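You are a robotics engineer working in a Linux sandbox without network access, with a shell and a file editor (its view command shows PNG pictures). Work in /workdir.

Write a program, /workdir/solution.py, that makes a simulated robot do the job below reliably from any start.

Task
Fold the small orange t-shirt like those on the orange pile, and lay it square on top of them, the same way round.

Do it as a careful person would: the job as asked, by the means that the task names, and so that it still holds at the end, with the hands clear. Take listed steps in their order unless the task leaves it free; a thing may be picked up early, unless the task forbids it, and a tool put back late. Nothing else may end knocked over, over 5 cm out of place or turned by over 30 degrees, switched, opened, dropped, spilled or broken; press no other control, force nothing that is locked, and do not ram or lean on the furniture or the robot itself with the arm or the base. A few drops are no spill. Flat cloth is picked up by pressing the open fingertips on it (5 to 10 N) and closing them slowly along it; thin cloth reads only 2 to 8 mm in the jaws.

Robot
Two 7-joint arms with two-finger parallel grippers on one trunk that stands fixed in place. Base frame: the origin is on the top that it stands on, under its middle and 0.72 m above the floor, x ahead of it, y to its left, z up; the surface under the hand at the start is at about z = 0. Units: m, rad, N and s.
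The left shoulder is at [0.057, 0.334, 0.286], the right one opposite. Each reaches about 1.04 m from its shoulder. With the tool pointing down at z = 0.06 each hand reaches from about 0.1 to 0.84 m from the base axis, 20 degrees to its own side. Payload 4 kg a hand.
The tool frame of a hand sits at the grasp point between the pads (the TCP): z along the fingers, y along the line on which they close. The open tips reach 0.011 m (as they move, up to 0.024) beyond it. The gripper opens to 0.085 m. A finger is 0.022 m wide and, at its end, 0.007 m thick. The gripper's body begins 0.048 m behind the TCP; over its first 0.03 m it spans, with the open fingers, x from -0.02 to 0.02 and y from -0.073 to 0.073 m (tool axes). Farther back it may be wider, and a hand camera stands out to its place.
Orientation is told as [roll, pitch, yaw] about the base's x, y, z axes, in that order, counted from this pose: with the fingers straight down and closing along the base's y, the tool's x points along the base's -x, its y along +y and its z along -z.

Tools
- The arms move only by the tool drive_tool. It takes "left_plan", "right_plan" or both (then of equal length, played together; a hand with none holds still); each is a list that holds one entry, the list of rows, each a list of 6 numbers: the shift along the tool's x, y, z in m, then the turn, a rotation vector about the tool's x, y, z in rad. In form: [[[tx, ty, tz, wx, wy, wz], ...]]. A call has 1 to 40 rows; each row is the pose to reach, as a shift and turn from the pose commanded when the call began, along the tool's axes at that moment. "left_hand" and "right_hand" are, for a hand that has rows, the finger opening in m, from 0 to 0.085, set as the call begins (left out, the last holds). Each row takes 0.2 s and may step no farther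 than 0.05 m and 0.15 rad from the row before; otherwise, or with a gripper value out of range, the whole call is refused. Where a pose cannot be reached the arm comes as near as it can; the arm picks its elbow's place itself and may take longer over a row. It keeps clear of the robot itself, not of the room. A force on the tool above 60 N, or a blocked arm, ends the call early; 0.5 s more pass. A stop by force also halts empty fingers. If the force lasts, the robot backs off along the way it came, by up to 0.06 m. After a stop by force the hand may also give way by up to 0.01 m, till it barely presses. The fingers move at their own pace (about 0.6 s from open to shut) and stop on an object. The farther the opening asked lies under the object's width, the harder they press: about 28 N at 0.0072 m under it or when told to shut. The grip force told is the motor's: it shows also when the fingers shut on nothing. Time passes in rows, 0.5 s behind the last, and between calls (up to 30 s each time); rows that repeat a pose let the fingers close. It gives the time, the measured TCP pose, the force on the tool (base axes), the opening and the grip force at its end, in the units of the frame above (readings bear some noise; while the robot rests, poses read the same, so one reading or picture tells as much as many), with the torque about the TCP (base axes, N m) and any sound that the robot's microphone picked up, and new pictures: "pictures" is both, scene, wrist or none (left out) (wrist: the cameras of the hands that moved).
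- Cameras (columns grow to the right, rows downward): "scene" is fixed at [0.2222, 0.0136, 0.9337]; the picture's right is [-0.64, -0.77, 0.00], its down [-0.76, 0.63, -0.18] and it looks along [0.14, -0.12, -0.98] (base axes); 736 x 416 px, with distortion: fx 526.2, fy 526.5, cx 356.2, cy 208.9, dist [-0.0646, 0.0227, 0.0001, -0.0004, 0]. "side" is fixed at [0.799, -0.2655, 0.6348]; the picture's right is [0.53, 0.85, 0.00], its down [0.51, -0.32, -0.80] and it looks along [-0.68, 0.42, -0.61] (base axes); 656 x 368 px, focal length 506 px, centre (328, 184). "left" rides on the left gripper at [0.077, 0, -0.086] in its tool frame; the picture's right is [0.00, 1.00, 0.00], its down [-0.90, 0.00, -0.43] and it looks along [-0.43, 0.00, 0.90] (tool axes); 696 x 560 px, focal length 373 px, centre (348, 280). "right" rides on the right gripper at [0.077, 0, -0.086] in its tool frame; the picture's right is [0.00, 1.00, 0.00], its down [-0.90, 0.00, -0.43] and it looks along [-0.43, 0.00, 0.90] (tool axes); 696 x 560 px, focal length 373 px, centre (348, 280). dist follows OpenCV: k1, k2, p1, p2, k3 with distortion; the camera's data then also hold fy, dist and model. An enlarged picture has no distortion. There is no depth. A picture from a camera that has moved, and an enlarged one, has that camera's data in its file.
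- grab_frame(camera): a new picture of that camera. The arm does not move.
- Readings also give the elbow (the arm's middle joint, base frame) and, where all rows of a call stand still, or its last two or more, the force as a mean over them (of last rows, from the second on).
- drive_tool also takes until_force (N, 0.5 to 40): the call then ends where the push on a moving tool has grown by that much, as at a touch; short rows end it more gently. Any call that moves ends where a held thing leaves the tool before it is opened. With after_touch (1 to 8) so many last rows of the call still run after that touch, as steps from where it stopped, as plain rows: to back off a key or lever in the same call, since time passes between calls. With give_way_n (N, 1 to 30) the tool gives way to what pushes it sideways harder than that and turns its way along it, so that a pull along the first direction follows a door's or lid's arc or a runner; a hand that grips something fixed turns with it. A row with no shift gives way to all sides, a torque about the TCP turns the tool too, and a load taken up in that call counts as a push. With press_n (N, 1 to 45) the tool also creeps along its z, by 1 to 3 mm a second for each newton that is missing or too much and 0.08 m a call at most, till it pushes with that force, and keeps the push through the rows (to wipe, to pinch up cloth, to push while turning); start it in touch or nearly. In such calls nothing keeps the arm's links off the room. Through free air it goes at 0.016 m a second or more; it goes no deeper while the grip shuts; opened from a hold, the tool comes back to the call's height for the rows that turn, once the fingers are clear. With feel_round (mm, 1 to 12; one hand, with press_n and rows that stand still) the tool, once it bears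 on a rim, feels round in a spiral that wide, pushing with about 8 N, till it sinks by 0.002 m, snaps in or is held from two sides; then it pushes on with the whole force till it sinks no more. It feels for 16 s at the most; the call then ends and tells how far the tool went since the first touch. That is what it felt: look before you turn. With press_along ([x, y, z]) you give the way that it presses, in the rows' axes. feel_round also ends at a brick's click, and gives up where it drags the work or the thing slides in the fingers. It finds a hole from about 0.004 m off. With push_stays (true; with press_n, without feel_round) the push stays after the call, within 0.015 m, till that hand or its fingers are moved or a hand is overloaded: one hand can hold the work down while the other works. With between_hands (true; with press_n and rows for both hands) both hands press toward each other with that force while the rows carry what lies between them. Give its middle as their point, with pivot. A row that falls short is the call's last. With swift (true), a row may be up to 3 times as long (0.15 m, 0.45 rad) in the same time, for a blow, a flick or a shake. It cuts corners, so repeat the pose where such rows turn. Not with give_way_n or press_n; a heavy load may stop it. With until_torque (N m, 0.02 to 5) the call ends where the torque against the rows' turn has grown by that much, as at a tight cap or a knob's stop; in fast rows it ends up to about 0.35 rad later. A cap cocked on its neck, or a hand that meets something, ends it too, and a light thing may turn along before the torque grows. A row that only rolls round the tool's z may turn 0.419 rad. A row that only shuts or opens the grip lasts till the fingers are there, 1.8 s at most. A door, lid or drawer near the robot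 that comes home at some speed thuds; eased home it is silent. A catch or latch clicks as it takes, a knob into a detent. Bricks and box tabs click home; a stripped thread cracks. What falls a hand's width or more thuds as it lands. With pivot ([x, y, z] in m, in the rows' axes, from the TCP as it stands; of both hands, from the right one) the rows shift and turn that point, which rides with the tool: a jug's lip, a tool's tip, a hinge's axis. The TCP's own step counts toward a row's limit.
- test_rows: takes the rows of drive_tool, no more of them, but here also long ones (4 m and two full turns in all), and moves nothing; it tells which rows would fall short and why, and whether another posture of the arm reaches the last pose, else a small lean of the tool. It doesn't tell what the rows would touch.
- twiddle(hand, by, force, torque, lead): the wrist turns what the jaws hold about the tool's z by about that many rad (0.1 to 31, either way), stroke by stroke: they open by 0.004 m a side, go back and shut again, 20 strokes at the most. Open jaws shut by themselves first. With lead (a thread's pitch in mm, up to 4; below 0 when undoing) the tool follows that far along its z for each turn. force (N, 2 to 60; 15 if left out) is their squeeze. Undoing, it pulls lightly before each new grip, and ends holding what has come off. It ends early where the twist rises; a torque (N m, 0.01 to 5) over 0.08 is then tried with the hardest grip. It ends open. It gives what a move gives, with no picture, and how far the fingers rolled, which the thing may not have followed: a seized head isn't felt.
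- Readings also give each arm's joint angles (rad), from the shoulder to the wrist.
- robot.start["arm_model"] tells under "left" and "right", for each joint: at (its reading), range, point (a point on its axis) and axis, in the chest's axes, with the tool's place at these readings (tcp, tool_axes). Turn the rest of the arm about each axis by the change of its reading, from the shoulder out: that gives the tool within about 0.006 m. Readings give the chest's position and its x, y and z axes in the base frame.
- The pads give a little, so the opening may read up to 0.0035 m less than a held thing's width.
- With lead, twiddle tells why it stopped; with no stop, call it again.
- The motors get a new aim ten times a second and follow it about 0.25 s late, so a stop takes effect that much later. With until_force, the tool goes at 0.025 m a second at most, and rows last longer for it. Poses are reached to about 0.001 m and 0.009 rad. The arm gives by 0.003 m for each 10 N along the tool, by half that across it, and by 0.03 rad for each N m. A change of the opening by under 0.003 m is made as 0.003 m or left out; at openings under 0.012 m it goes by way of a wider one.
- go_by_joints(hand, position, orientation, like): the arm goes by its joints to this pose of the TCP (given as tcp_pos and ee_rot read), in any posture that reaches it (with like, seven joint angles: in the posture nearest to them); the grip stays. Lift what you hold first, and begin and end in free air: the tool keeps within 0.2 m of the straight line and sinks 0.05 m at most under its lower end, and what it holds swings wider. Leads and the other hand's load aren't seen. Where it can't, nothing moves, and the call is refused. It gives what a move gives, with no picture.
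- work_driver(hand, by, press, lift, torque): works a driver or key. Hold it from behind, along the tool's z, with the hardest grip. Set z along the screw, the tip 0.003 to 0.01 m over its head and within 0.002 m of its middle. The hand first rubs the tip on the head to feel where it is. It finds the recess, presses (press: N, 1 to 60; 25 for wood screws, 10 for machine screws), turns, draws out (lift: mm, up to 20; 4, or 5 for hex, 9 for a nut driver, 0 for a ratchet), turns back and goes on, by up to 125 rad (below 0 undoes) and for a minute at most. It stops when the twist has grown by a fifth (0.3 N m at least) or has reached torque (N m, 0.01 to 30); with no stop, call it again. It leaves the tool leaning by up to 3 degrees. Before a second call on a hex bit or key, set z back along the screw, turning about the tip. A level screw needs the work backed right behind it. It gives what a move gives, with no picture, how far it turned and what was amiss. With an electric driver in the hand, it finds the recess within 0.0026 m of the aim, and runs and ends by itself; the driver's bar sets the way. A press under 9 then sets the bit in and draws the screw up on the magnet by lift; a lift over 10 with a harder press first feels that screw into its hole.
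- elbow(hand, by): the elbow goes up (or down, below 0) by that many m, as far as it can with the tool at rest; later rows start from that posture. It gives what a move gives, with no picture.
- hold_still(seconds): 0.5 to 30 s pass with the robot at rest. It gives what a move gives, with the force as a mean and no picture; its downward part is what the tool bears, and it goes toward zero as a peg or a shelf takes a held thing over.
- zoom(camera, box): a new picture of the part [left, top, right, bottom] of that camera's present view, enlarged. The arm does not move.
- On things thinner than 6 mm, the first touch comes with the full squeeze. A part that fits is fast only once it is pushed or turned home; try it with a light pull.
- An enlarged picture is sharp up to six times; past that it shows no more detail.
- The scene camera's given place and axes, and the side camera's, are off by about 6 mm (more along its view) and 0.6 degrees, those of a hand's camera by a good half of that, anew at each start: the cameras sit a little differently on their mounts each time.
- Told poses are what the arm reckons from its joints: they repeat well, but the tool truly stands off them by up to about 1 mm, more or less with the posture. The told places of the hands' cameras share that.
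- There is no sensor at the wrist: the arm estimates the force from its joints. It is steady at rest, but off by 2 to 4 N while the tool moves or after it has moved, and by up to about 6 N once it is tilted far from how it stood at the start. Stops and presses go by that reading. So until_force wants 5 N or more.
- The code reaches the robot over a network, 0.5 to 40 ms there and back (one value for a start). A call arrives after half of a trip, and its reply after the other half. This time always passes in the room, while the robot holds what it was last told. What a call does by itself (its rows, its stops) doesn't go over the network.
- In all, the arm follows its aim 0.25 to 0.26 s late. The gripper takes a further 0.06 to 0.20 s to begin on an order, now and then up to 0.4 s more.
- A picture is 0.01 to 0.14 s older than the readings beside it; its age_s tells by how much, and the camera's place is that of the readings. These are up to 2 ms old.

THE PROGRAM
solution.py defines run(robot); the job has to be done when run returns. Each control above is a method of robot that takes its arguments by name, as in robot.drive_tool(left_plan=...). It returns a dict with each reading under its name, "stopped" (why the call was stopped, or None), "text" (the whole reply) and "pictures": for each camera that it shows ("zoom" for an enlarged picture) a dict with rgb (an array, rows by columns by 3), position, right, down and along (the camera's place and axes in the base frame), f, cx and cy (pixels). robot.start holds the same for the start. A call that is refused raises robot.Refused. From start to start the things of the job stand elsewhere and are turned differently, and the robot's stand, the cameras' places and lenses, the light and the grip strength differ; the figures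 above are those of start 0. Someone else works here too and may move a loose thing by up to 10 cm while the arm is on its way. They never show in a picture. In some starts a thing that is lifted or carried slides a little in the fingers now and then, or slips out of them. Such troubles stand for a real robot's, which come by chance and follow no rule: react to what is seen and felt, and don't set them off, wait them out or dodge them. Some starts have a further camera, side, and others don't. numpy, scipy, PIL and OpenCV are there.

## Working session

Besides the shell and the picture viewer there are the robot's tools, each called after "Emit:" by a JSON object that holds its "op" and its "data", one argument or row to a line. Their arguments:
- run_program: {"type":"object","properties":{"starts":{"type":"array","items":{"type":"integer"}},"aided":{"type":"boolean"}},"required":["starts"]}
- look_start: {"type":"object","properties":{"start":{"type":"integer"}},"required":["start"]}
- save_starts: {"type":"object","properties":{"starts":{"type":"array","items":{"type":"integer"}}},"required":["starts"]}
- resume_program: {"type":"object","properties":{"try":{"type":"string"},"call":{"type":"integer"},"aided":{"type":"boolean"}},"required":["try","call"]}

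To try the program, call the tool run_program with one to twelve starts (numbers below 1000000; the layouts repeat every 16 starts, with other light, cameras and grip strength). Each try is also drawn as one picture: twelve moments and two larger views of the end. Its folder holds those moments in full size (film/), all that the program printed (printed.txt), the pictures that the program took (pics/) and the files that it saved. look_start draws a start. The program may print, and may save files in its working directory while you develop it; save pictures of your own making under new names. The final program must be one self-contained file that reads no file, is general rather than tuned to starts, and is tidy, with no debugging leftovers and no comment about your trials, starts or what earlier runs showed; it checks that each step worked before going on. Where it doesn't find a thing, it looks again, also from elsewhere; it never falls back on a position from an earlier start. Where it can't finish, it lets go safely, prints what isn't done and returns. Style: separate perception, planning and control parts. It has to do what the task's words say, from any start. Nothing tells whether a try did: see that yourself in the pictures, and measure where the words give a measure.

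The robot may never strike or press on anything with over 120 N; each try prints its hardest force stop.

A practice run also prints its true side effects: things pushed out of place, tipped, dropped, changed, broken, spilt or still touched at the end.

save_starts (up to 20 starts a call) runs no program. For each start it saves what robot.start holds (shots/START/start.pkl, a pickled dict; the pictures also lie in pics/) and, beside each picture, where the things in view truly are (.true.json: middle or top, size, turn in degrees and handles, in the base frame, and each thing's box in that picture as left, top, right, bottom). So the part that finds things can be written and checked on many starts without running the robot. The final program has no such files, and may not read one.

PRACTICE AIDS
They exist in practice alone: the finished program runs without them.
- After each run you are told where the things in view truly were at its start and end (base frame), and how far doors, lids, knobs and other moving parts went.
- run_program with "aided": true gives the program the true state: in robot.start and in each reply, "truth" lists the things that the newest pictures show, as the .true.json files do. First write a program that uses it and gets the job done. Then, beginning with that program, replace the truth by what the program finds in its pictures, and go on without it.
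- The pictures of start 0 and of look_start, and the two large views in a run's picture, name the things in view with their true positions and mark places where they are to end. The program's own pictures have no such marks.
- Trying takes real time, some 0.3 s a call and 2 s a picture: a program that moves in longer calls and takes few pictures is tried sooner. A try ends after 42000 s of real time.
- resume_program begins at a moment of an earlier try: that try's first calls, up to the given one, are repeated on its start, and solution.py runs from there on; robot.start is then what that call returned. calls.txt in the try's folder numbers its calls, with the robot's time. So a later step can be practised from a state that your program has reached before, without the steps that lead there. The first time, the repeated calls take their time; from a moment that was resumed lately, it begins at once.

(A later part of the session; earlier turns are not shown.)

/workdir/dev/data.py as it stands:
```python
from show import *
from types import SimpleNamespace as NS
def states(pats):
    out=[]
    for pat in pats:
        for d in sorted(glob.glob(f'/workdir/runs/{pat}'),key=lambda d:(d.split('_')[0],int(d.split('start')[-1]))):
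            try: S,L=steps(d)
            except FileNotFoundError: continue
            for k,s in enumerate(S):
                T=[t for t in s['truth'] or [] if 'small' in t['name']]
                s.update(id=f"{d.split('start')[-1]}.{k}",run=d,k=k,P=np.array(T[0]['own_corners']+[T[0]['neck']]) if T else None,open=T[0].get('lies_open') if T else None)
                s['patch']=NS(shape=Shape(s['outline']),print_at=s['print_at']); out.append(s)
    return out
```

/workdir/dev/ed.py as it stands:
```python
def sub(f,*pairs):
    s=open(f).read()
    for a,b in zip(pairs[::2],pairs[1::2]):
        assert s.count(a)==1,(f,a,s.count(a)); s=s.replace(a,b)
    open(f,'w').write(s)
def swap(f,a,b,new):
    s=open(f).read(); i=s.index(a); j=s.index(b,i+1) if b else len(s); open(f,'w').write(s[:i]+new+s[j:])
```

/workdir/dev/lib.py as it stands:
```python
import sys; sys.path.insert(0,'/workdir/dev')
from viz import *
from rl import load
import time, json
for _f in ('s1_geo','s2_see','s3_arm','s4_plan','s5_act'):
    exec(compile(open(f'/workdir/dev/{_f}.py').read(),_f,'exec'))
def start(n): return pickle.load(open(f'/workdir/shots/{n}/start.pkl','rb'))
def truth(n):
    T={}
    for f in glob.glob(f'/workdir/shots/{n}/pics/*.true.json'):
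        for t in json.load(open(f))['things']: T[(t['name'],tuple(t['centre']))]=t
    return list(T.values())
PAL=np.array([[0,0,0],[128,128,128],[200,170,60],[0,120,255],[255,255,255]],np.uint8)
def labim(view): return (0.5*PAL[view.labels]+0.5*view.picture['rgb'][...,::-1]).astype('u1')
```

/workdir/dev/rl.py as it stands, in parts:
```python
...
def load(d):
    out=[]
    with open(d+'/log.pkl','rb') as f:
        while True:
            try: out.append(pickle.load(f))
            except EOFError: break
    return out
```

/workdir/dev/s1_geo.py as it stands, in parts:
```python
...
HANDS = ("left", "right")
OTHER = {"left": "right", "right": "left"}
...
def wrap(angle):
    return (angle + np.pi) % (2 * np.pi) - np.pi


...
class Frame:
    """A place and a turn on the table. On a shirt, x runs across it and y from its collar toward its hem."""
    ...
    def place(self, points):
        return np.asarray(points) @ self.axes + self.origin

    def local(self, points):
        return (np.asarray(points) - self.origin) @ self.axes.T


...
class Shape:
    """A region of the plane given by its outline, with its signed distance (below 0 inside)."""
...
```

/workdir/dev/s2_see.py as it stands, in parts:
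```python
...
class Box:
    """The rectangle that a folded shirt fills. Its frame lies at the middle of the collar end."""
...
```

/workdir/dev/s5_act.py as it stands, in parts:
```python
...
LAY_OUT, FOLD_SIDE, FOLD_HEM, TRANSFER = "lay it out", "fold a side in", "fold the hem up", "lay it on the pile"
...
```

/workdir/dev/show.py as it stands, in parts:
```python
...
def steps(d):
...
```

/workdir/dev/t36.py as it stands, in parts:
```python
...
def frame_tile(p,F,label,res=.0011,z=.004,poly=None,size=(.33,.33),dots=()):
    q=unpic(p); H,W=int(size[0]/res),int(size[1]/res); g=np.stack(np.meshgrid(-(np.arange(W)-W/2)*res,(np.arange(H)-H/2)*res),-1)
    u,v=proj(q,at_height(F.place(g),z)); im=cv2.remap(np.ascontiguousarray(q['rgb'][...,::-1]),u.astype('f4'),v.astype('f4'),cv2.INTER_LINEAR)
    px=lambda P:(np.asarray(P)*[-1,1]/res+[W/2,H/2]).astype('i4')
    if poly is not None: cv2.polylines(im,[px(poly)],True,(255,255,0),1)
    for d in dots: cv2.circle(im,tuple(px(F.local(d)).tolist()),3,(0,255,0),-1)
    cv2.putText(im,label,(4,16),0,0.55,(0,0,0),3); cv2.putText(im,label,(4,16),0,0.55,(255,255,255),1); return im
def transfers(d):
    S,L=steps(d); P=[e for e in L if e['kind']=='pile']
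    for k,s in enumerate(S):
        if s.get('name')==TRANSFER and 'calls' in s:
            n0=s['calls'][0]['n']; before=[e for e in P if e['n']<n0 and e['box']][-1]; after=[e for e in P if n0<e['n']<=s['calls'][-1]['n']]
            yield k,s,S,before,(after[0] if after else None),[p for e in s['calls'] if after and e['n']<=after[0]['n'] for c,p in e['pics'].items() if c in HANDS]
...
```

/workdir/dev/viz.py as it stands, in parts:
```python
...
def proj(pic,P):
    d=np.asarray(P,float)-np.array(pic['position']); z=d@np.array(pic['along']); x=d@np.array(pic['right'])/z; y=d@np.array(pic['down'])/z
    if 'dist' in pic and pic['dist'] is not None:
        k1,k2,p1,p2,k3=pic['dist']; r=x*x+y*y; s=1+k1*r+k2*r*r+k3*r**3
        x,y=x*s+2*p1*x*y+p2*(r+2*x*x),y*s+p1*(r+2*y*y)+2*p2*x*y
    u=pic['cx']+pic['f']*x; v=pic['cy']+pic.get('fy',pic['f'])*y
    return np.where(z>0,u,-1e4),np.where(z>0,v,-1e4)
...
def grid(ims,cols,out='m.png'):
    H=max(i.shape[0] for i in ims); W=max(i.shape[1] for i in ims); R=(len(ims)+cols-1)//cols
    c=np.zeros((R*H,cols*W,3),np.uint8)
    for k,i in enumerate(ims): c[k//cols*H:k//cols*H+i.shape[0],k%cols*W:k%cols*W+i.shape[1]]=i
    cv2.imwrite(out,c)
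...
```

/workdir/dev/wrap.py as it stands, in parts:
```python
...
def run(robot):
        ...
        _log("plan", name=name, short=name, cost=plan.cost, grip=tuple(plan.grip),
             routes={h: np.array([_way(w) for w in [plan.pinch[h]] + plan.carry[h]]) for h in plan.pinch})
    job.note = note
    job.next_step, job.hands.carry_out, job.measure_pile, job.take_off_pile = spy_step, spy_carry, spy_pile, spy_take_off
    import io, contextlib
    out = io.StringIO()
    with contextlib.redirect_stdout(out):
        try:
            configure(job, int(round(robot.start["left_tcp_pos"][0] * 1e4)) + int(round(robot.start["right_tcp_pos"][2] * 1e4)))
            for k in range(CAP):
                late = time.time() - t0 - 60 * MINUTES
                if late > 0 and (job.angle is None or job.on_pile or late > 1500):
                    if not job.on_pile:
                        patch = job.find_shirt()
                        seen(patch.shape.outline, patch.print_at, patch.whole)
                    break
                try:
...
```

View /workdir/m.png

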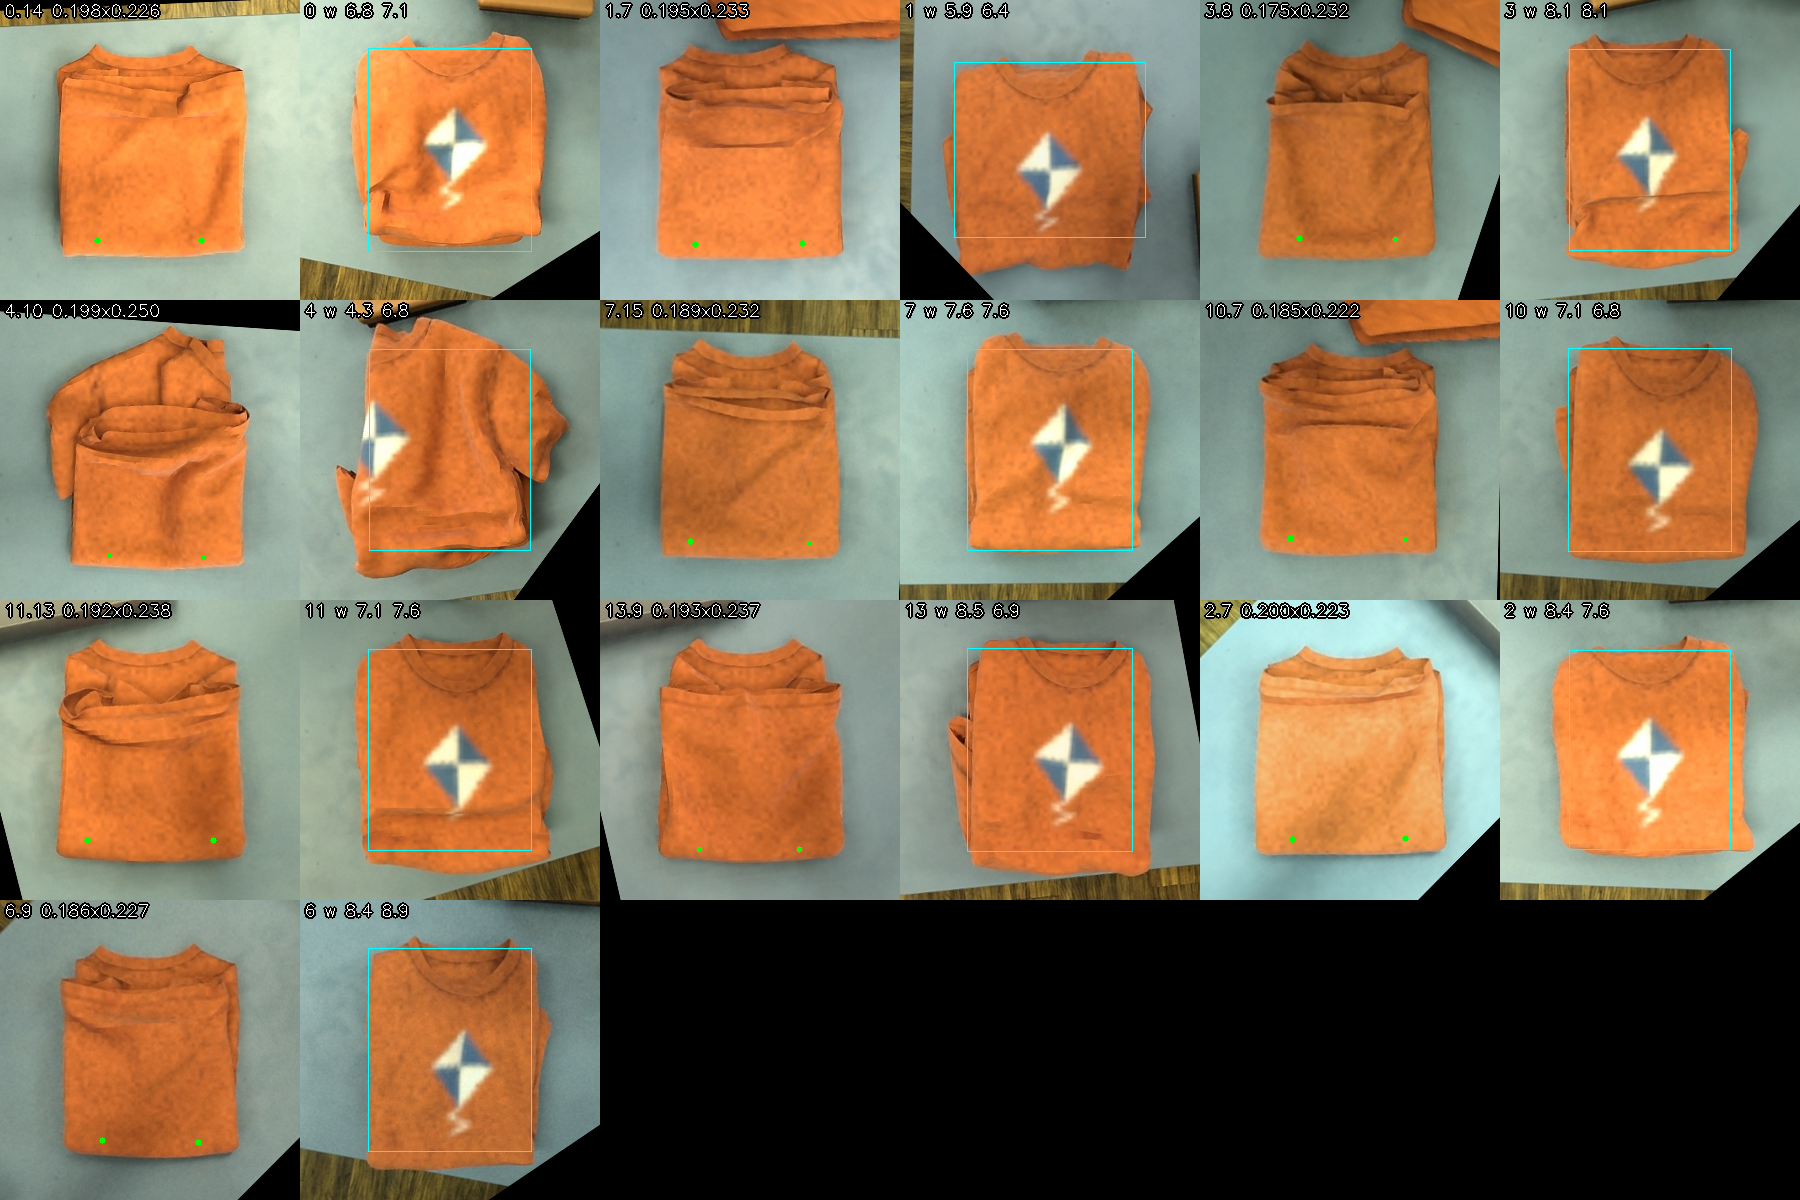

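```bash
cd /workdir/dev; export OMP_NUM_THREADS=1 OPENBLAS_NUM_THREADS=1; cat > t37.py <<'E'
"""t37.py batch starts: truth in the frame of the top pile shirt after each first transfer"""
from t36 import *
def pile_frame(T,hint):
    t=max([t for t in T if 'folded' in t['name']],key=lambda t:t['centre'][2]); a=np.radians(t['yaw']); a+=np.pi*(np.cos(a-hint)<0)
    return Frame(t['centre'][:2],a),t
if __name__=='__main__':
  for i,n in enumerate(sys.argv[2:]):
    for k,s,S,before,after,pics in transfers(f'../runs/{sys.argv[1]}_start{n}'):
        if not after: continue
        T0=load(f'../runs/{sys.argv[1]}_start{n}')[0]['r']['truth']; F,t=pile_frame(T0,before['box'][1] if n!='1' else -np.pi/2); m=[t for t in after['truth'] if 'small' in t['name']][0]
        if i==0: print(m); print(t)
        B=Frame(*before['box'][:2]); w,l=before['box'][2:4]; mm=lambda v:np.round(1000*np.asarray(v)).astype(int).tolist()
        print(n,'MEAS mid',mm(F.local(B.place([0,l/2]))),'%.0f°'%np.degrees(wrap(B.angle-F.angle)),mm([w,l,before['top']]),'print',mm(F.local(before['print_at'])),'| SHIRT mid',mm(F.local(m['centre'][:2])),'size',mm(m['size']),'%.0f°'%np.degrees(wrap(2*(np.radians(m['yaw'])-F.angle))/2),'neck',mm(F.local(m['neck'][:2])),'print',mm(F.local(after['print_at'])),'top',mm(after['top']),'rel',[mm(F.local(r[-1,:2])) for r in s['routes'].values()])
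E
python t37.py 013 0 1 3 4 7 10 11 13 2 6
```

```text
{'name': 'small orange t-shirt', 'centre': [0.459, 0.33, 0.053], 'corners': [[0.569, 0.264, 0.056], [0.528, 0.441, 0.069], [0.324, 0.398, 0.028], [0.38, 0.216, 0.024]], 'top_z': 0.082, 'own_corners': [[0.418, 0.219, 0.031], [0.385, 0.38, 0.056], [0.415, 0.3, 0.062], [0.413, 0.328, 0.058]], 'lies_open': 0.31, 'neck': [0.346, 0.315, 0.019]}
{'name': 'folded orange t-shirt', 'centre': [0.465, 0.335, 0.031], 'size': [0.189, 0.229, 0.021], 'yaw': 102.0, 'tilt': 0, 'foot_top_z': [0.021, 0.042]}Traceback (most recent call last):
  File "/workdir/dev/t37.py", line 13, in <module>
    print(n,'MEAS mid',mm(F.local(B.place([0,l/2]))),'%.0f°'%np.degrees(wrap(B.angle-F.angle)),mm([w,l,before['top']]),'print',mm(F.local(before['print_at'])),'| SHIRT mid',mm(F.local(m['centre'][:2])),'size',mm(m['size']),'%.0f°'%np.degrees(wrap(2*(np.radians(m['yaw'])-F.angle))/2),'neck',mm(F.local(m['neck'][:2])),'print',mm(F.local(after['print_at'])),'top',mm(after['top']),'rel',[mm(F.local(r[-1,:2])) for r in s['routes'].values()])
                                                                                                                                                                                                                    ~^^^^^^^^
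KeyError: 'size'
```

```bash
cd /workdir/dev; export OMP_NUM_THREADS=1 OPENBLAS_NUM_THREADS=1; python - <<'E'
from ed import *
sub('t37.py',"""'size',mm(m['size']),'%.0f°'%np.degrees(wrap(2*(np.radians(m['yaw'])-F.angle))/2),""","""'corners',mm(F.local(np.array(m['corners'])[:,:2])),'topz',m['top_z'],""","        if i==0: print(m); print(t)\n","")
E
python t37.py 013 0 1 3 4 7 10 11 13 2 6
```

```text
0 MEAS mid [0, -2] 0° [180, 223, 31] print [2, 38] | SHIRT mid [4, -7] corners [[91, 87], [-91, 84], [-91, -125], [99, -108]] topz 0.082 neck [-5, -121] print [-3, -3] top 64 rel [[57, 66], [-58, 65]]
1 MEAS mid [8, 4] 90° [211, 192, 33] print [4, 37] | SHIRT mid [-19, 11] corners [[97, 104], [-117, 97], [-111, -76], [110, -87]] topz 0.085 neck [103, 6] print [-12, 5] top 70 rel [[-82, 62], [-84, -55]]
3 MEAS mid [0, -3] -0° [178, 222, 32] print [1, 36] | SHIRT mid [1, 20] corners [[-75, 105], [-72, -115], [86, -115], [86, 112]] topz 0.1 neck [5, -118] print [8, 3] top 74 rel [[50, 82], [-55, 82]]
4 MEAS mid [0, 5] 0° [177, 222, 36] print [1, 44] | SHIRT mid [25, 16] corners [[-74, 99], [-134, -33], [87, -137], [94, 129]] topz 0.086 neck [73, -137] print [99, 38] top 14 rel [[58, 95], [-45, 93]]
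7 MEAS mid [1, -3] 0° [181, 221, 38] print [2, 36] | SHIRT mid [-1, -2] corners [[-85, 98], [-96, -116], [71, -121], [89, 99]] topz 0.078 neck [-7, -122] print [-4, -4] top 76 rel [[66, 68], [-65, 66]]
10 MEAS mid [-1, 0] -0° [180, 223, 33] print [1, 39] | SHIRT mid [-7, 14] corners [[82, 108], [-90, 104], [-110, -91], [75, -115]] topz 0.082 neck [-14, -115] print [-10, 21] top 63 rel [[60, 86], [-67, 85]]
11 MEAS mid [0, -4] 0° [179, 221, 39] print [1, 35] | SHIRT mid [-3, 24] corners [[-99, 109], [-85, -112], [93, -102], [86, 109]] topz 0.087 neck [-6, -116] print [-5, 12] top 78 rel [[70, 84], [-69, 84]]
13 MEAS mid [2, -2] -0° [182, 223, 37] print [4, 37] | SHIRT mid [-5, 20] corners [[-87, 114], [-98, -108], [68, -122], [83, 118]] topz 0.092 neck [-21, -119] print [-12, 8] top 74 rel [[57, 95], [-53, 96]]
2 MEAS mid [6, -5] -1° [176, 219, 47] print [8, 37] | SHIRT mid [8, -2] corners [[96, 89], [-90, 92], [-81, -125], [103, -108]] topz 0.082 neck [9, -124] print [12, 8] top 72 rel [[67, 60], [-57, 62]]
6 MEAS mid [-1, 0] -0° [180, 224, 32] print [0, 40] | SHIRT mid [3, 24] corners [[89, 117], [-85, 122], [-89, -100], [88, -99]] topz 0.083 neck [-9, -106] print [-11, 22] top 66 rel [[52, 90], [-53, 88]]
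```

```bash
cd /workdir/dev; export OMP_NUM_THREADS=1 OPENBLAS_NUM_THREADS=1; cat > t38.py <<'E'
from data import *
for s in states([sys.argv[1]]):
    if s.get('name') in (FOLD_SIDE,FOLD_HEM,TRANSFER):
        m=[t for t in s['truth'] if 'small' in t['name']][0]; print(s['id'],s['name'][:10],m['top_z'],m['lies_open'],end=' | ' if s['name']!=TRANSFER else '\n')
E
python t38.py '013*'; cat > t39.py <<'E'
"""t39.py batch starts: the wrist pictures during the first transfer"""
from t36 import *
ims=[]
for n in sys.argv[2:]:
    for k,s,S,before,after,pics in transfers(f'../runs/{sys.argv[1]}_start{n}'):
        E=[e for e in s['calls'] if len(e['pics'])>2][:2]
        for e in E:
            r=e['r']; c=(np.array(r['left_tcp_pos'])+r['right_tcp_pos'])/2-[0,0,.1*(e is E[0])]
            for cam in ('side','left'):
                p=e['pics'].get(cam) or e['pics']['scene']; im=cv2.imdecode(p['jpg'],1)
                if cam=='side':
                    u,v=proj(p,c[None]); u,v=int(np.clip(u[0],0,im.shape[1])),int(np.clip(v[0],0,im.shape[0])); im=cv2.copyMakeBorder(im,200,200,200,200,0)[v+200-110:v+200+110,u+200-137:u+200+137]
                im=cv2.resize(im,(450,362),interpolation=cv2.INTER_CUBIC); cv2.putText(im,f"{n} {e['n']}",(3,15),0,.5,(0,255,255),1); ims.append(im)
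grid(ims,4,'/workdir/m.png')
E
python t39.py 013 3 6 7 13
```

```text
0.11 fold a sid 0.021 0.97 | 0.12 fold a sid 0.021 0.77 | 0.13 fold the h 0.025 0.55 | 0.14 lay it on  0.039 0.29
1.4 fold a sid 0.021 0.95 | 1.5 fold a sid 0.027 0.75 | 1.6 fold the h 0.035 0.55 | 1.7 lay it on  0.042 0.3
2.4 fold a sid 0.034 0.95 | 2.5 fold a sid 0.032 0.75 | 2.6 fold the h 0.031 0.56 | 2.7 lay it on  0.033 0.29
3.5 fold a sid 0.028 0.91 | 3.6 fold a sid 0.029 0.75 | 3.7 fold the h 0.045 0.52 | 3.8 lay it on  0.045 0.28
4.7 fold a sid 0.031 0.92 | 4.8 fold a sid 0.033 0.71 | 4.9 fold the h 0.029 0.54 | 4.10 lay it on  0.054 0.31
6.6 fold a sid 0.028 0.94 | 6.7 fold a sid 0.035 0.72 | 6.8 fold the h 0.039 0.53 | 6.9 lay it on  0.04 0.29
7.12 fold a sid 0.032 0.9 | 7.13 fold a sid 0.031 0.69 | 7.14 fold the h 0.044 0.51 | 7.15 lay it on  0.038 0.27
10.4 fold a sid 0.024 0.94 | 10.5 fold a sid 0.029 0.73 | 10.6 fold the h 0.034 0.53 | 10.7 lay it on  0.041 0.27
11.10 fold a sid 0.03 0.92 | 11.11 fold a sid 0.032 0.74 | 11.12 fold the h 0.033 0.55 | 11.13 lay it on  0.043 0.3
13.6 fold a sid 0.032 0.92 | 13.7 fold a sid 0.038 0.73 | 13.8 fold the h 0.038 0.53 | 13.9 lay it on  0.039 0.29
```

View /workdir/m.png

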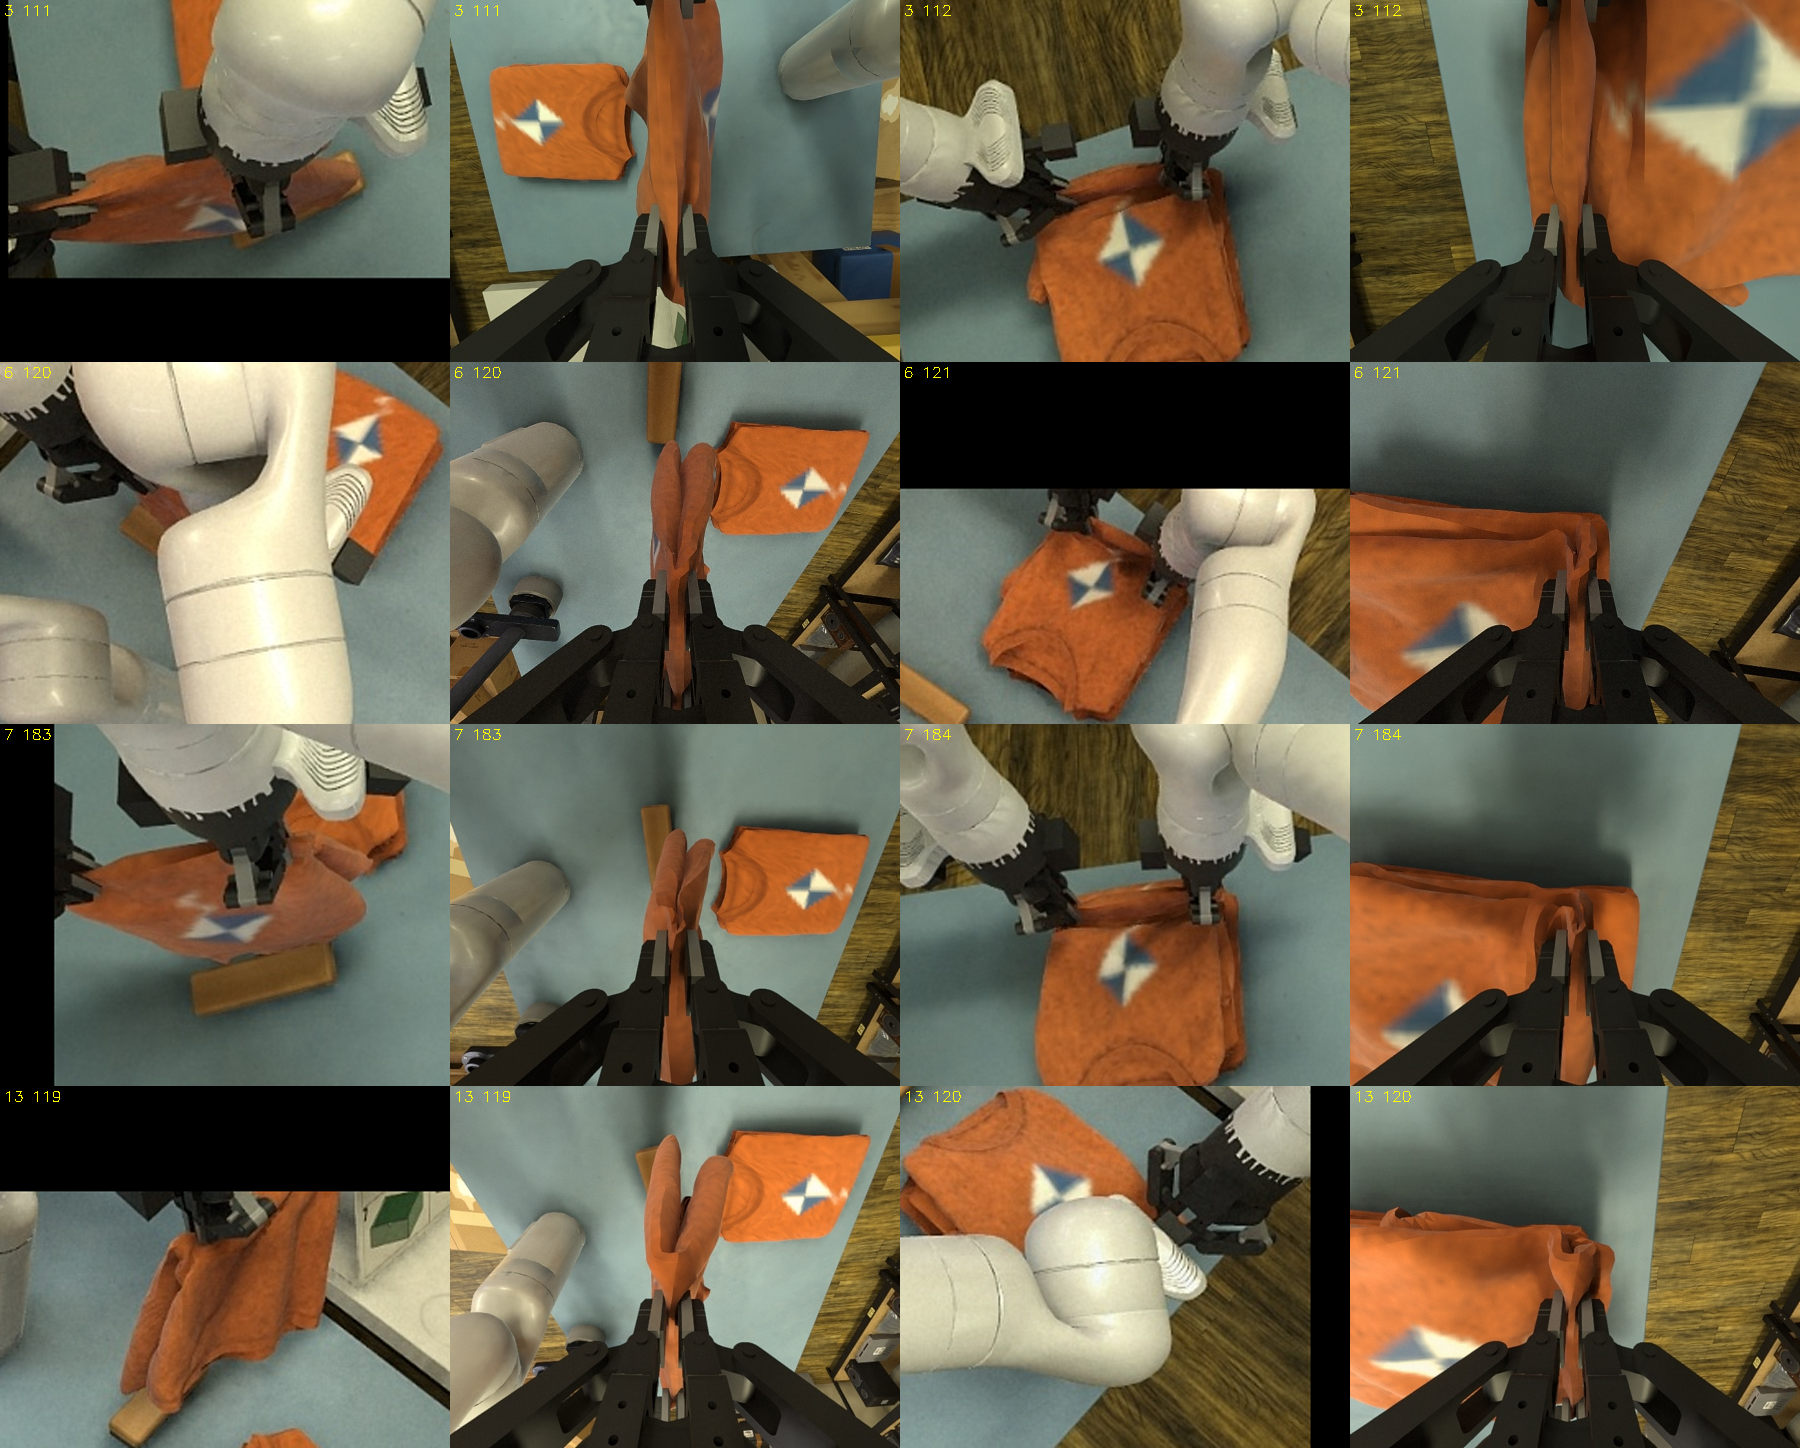

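View /workdir/runs/013_start7/film.png

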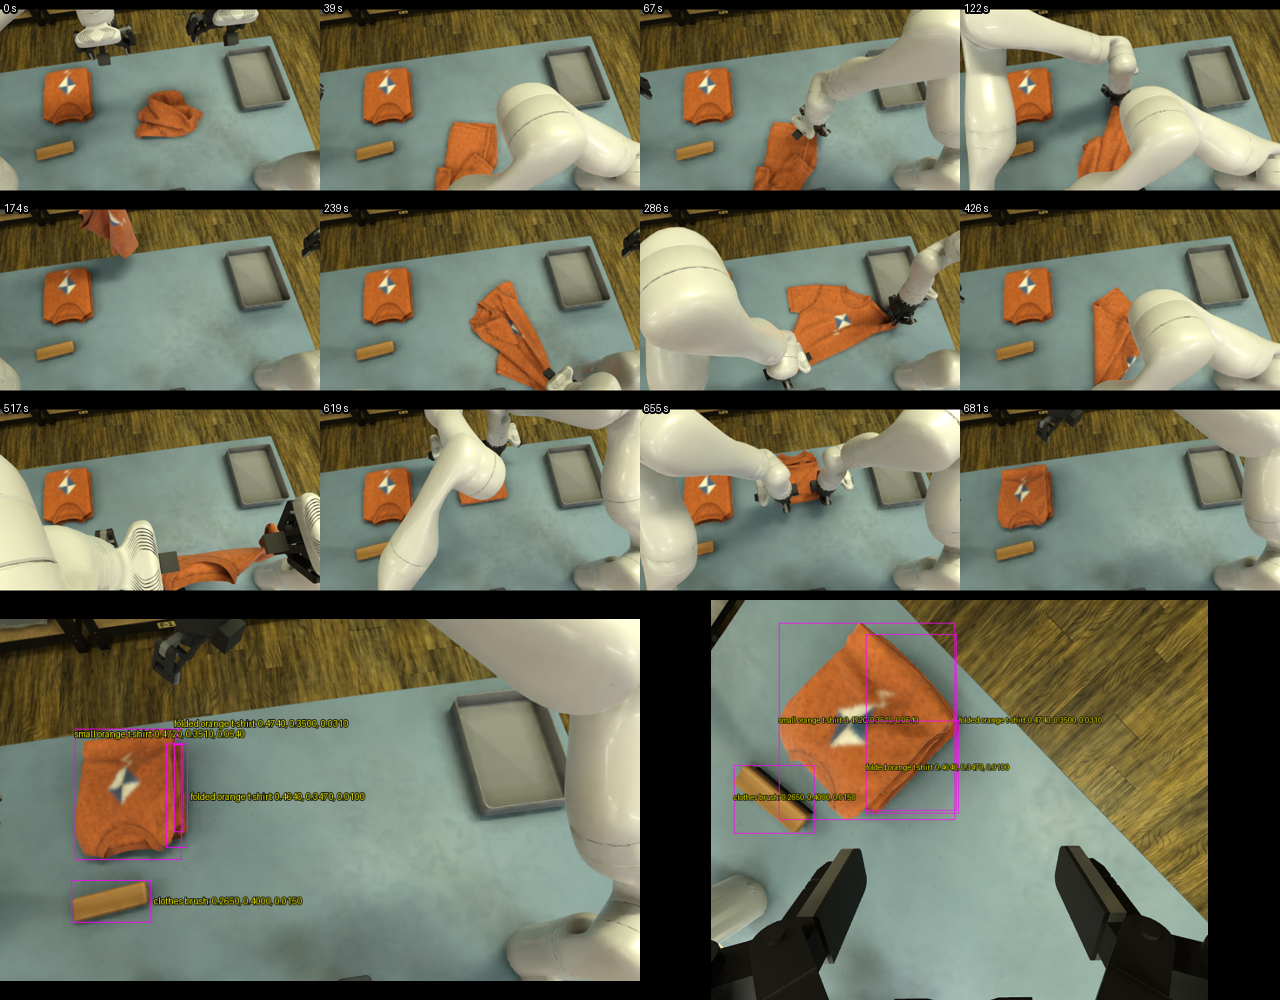

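```bash
cd /workdir/dev; export OMP_NUM_THREADS=1 OPENBLAS_NUM_THREADS=1; cat > t40.py <<'E'
"""t40.py batch starts: flat, half folded, strip"""
from t36 import *
ims=[]
for n in sys.argv[2:]:
    S,L=steps(f'../runs/{sys.argv[1]}_start{n}')
    for k,s in enumerate(S):
        if s.get('name') in (FOLD_SIDE,FOLD_HEM):
            a=s['angle'] if s['angle'] is not None else S[k+1]['angle']; sh=Shape(s['outline']); m=[t for t in s['truth'] or [] if 'small' in t['name']]
            F=Frame(sh.middle,a); lab=f"{n}.{k}"
            if s['name']==FOLD_HEM: b=Box(sh,a); lab+=f" {b.width:.3f} {b.length:.3f}"
            im=frame_tile(s['pics'][-1],F,lab,res=.0018,size=(.52,{FOLD_HEM:.28}.get(s['name'],.52 if s['angle'] is None else .42)),dots=[r[i,:2] for r in s['routes'].values() for i in (0,-1)])
            for p in (m[0]['own_corners'] if m else []):
                q=F.local(p[:2])*[-1,1]/.0018+[im.shape[1]/2,im.shape[0]/2]; cv2.circle(im,(int(q[0]),int(q[1])),3,(255,0,0),-1)
            ims.append(im)
rows=[]; cur=[]
for im in ims:
    if sum(i.shape[1] for i in cur)+im.shape[1]>2030: rows.append(cur); cur=[]
    cur.append(im)
rows.append(cur); grid([np.hstack(r) for r in rows],1,'/workdir/m.png')
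E
python t40.py 013 0 1 3 4 7 10 11 13 2 6
```

```text
(no output)
```

View /workdir/m.png

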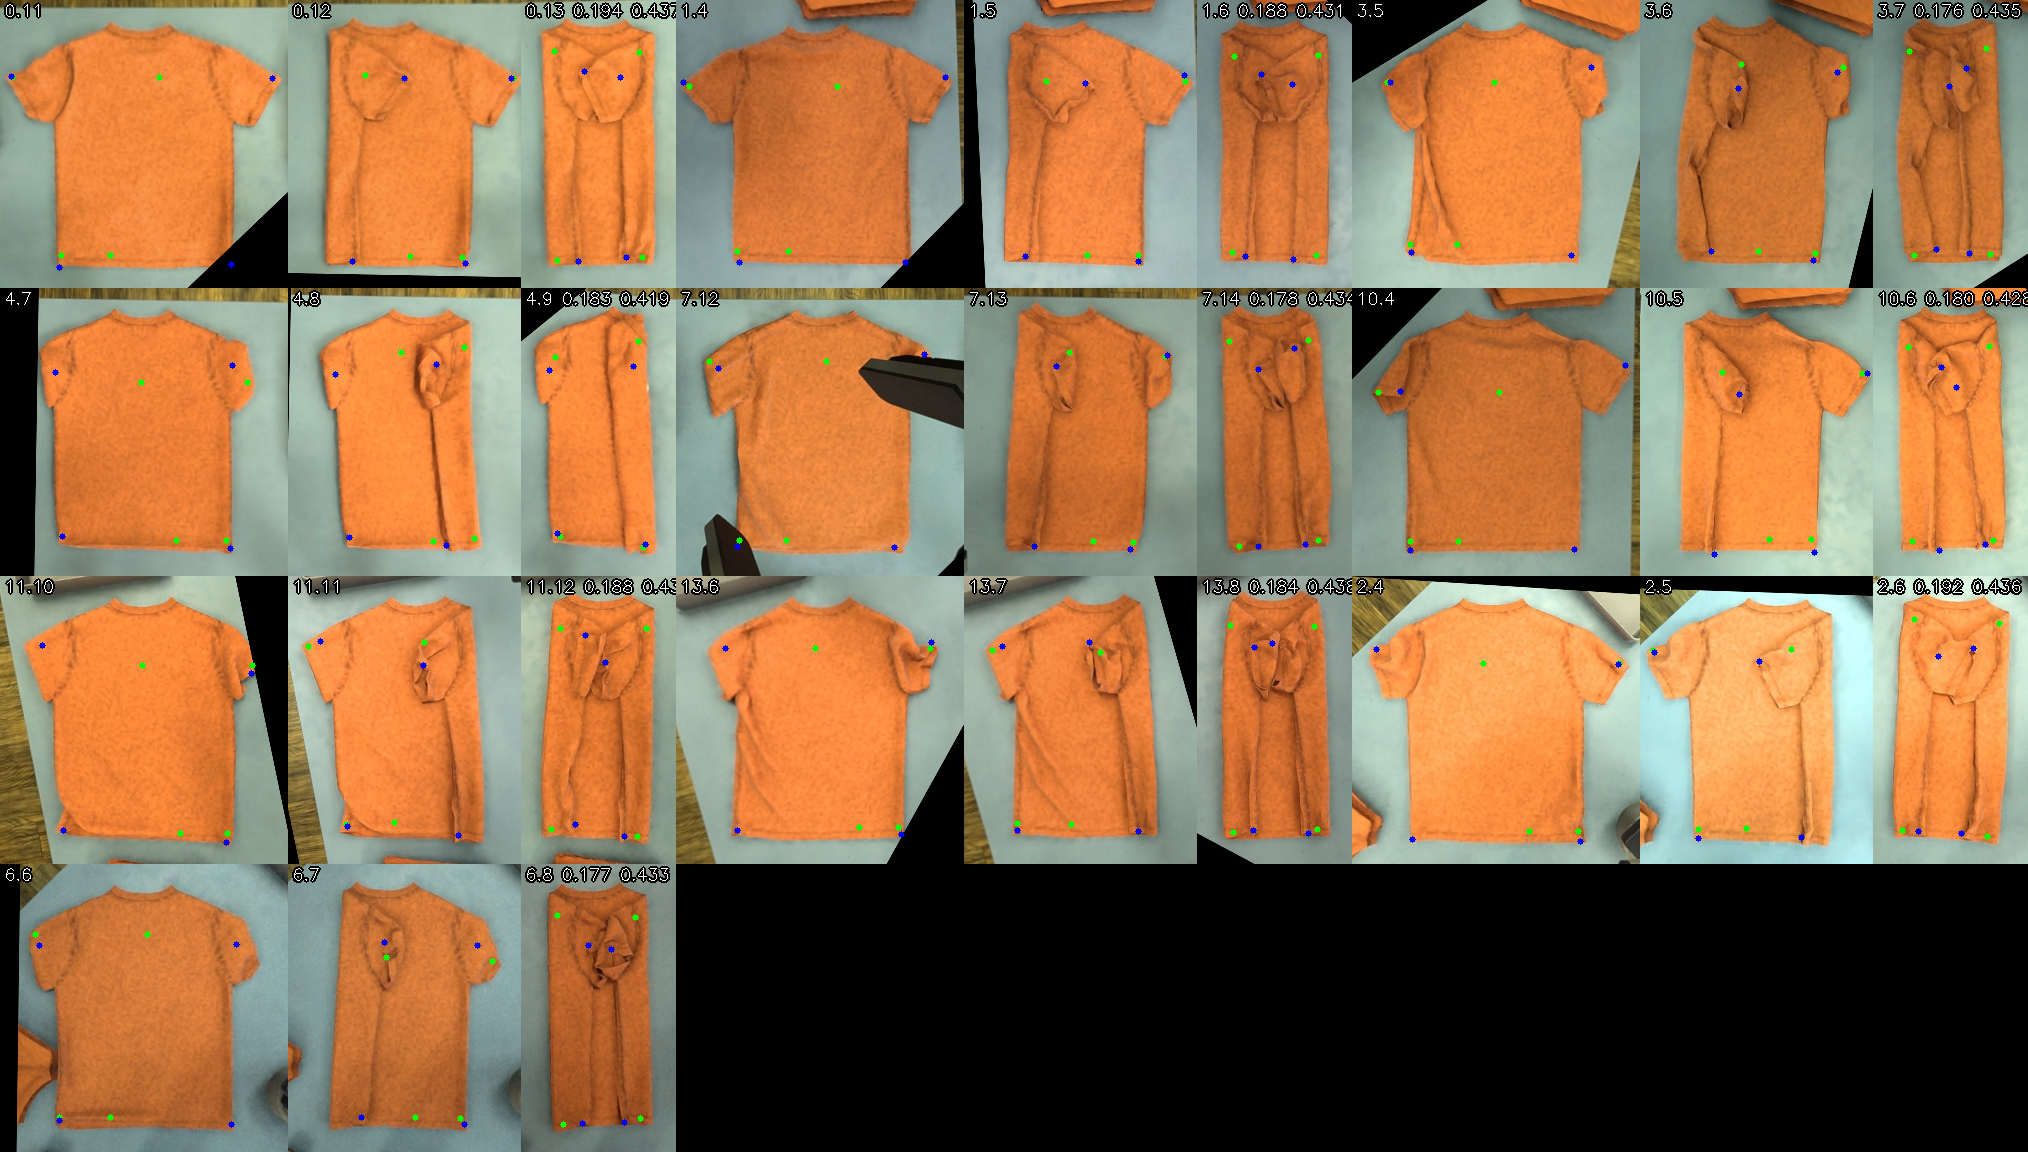

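```bash
cd /workdir/dev; export OMP_NUM_THREADS=1 OPENBLAS_NUM_THREADS=1; cat > t41.py <<'E'
"""t41.py batch: stops and refusals"""
from show import *
for d in sorted(glob.glob(f'../runs/{sys.argv[1]}'),key=lambda d:int(d.split('start')[-1])):
    L=load(d); prev=None; step=-1; name=''
    for e in L:
        if e['kind']=='seen': step+=1
        if e['kind']=='plan': name=e['short']
        n=d.split('start')[-1]
        if e['kind']=='refused': a=e['args']; print(n,step,name,'REFUSED',e['text'][:150],a.get('hand'),np.round(a.get('position',0),2),np.round(a.get('orientation',0),2),'from',np.round(prev[a['hand']+'_tcp_pos'],2),'other',np.round(prev[OTHER[a['hand']]+'_tcp_pos'],2),'dq',np.round(np.array(a['like'])-prev[a['hand']+'_joint angles'],1))
        if e['kind']=='call':
            r=e['r']
            if r['stopped']: print(n,step,name,e['n'],e['name'],r['stopped'],*[f"{h} {np.round(prev[h+'_tcp_pos'],3)}>{np.round(r[h+'_tcp_pos'],3)} F{np.round(r[h+'_wrist_force'])}" for h in HANDS],[k for k in e['args']])
            prev=r
    print(n,'calls',sum(e['kind']=='call' for e in L),'steps',step+1,'clock %.0f min'%([e for e in L if e['kind']=='seen'][-1]['clock']/60))
E
python t41.py '013*'; python show.py ../runs/013_start5 ../runs/013_start15 ../runs/013_start11
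```

```text
0 3 ends REFUSED it found no way there; nothing moved left [0.34 0.   0.17] [0.   0.   2.57] from [0.35 0.45 0.3 ] other [-0.01  0.23  0.17] dq [ 0.6  0.6 -1.  -0.1  0.6 -0.2 -0.8]
0 3 ends REFUSED it found no way there; nothing moved left [0.34 0.   0.17] [0.   0.   2.57] from [0.35 0.45 0.3 ] other [-0.01  0.23  0.17] dq [ 0.6  0.6 -1.  -0.1  0.6 -0.2 -0.8]
0 calls 181 steps 15 clock 123 min
1 calls 105 steps 8 clock 72 min
2 calls 155 steps 11 clock 118 min
3 calls 187 steps 14 clock 123 min
4 calls 150 steps 11 clock 102 min
5 calls 32 steps 3 clock 25 min
6 calls 176 steps 14 clock 125 min
7 4 ends REFUSED it found no way there; nothing moved left [-0.01 -0.24  0.17] [ 0.    0.   -2.67] from [0.35 0.46 0.3 ] other [ 0.35 -0.46  0.3 ] dq [ 1.1  0.7 -1.3 -0.6  0.3 -0.  -1.1]
7 4 ends REFUSED it found no way there; nothing moved left [-0.01 -0.24  0.17] [ 0.    0.   -2.67] from [0.35 0.46 0.3 ] other [ 0.35 -0.46  0.3 ] dq [ 1.1  0.7 -1.3 -0.6  0.3 -0.  -1.1]
7 calls 190 steps 16 clock 128 min
10 calls 190 steps 17 clock 124 min
11 4 ends 58 drive_tool stopped in row 1 (right hand): the force on the tool passed its limit at 60 N (the readings are from after the stop); the commanded pose is now the measured one left [0.159 0.109 0.037]>[0.159 0.109 0.036] F[1. 0. 2.] right [ 0.284 -0.354  0.035]>[ 0.284 -0.354  0.037] F[ 1. -0. -1.] ['left_plan', 'left_hand', 'right_plan', 'right_hand']
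11 calls 170 steps 14 clock 126 min
13 calls 154 steps 12 clock 117 min
15 7 tip REFUSED it found no way there; nothing moved right [0.17 0.35 0.17] [0.   0.   2.31] from [0.31 0.13 0.41] other [0.35 0.46 0.3 ] dq [-0.   0.5 -0.8 -0.4  0.3 -0.2 -1.4]
15 7 tip REFUSED it found no way there; nothing moved right [0.17 0.35 0.17] [0.   0.   2.31] from [ 0.35 -0.45  0.3 ] other [0.35 0.45 0.3 ] dq [ 0.5  1.  -1.4 -1.4  0.1  0.3 -1.6]
15 calls 132 steps 11 clock 134 min
```

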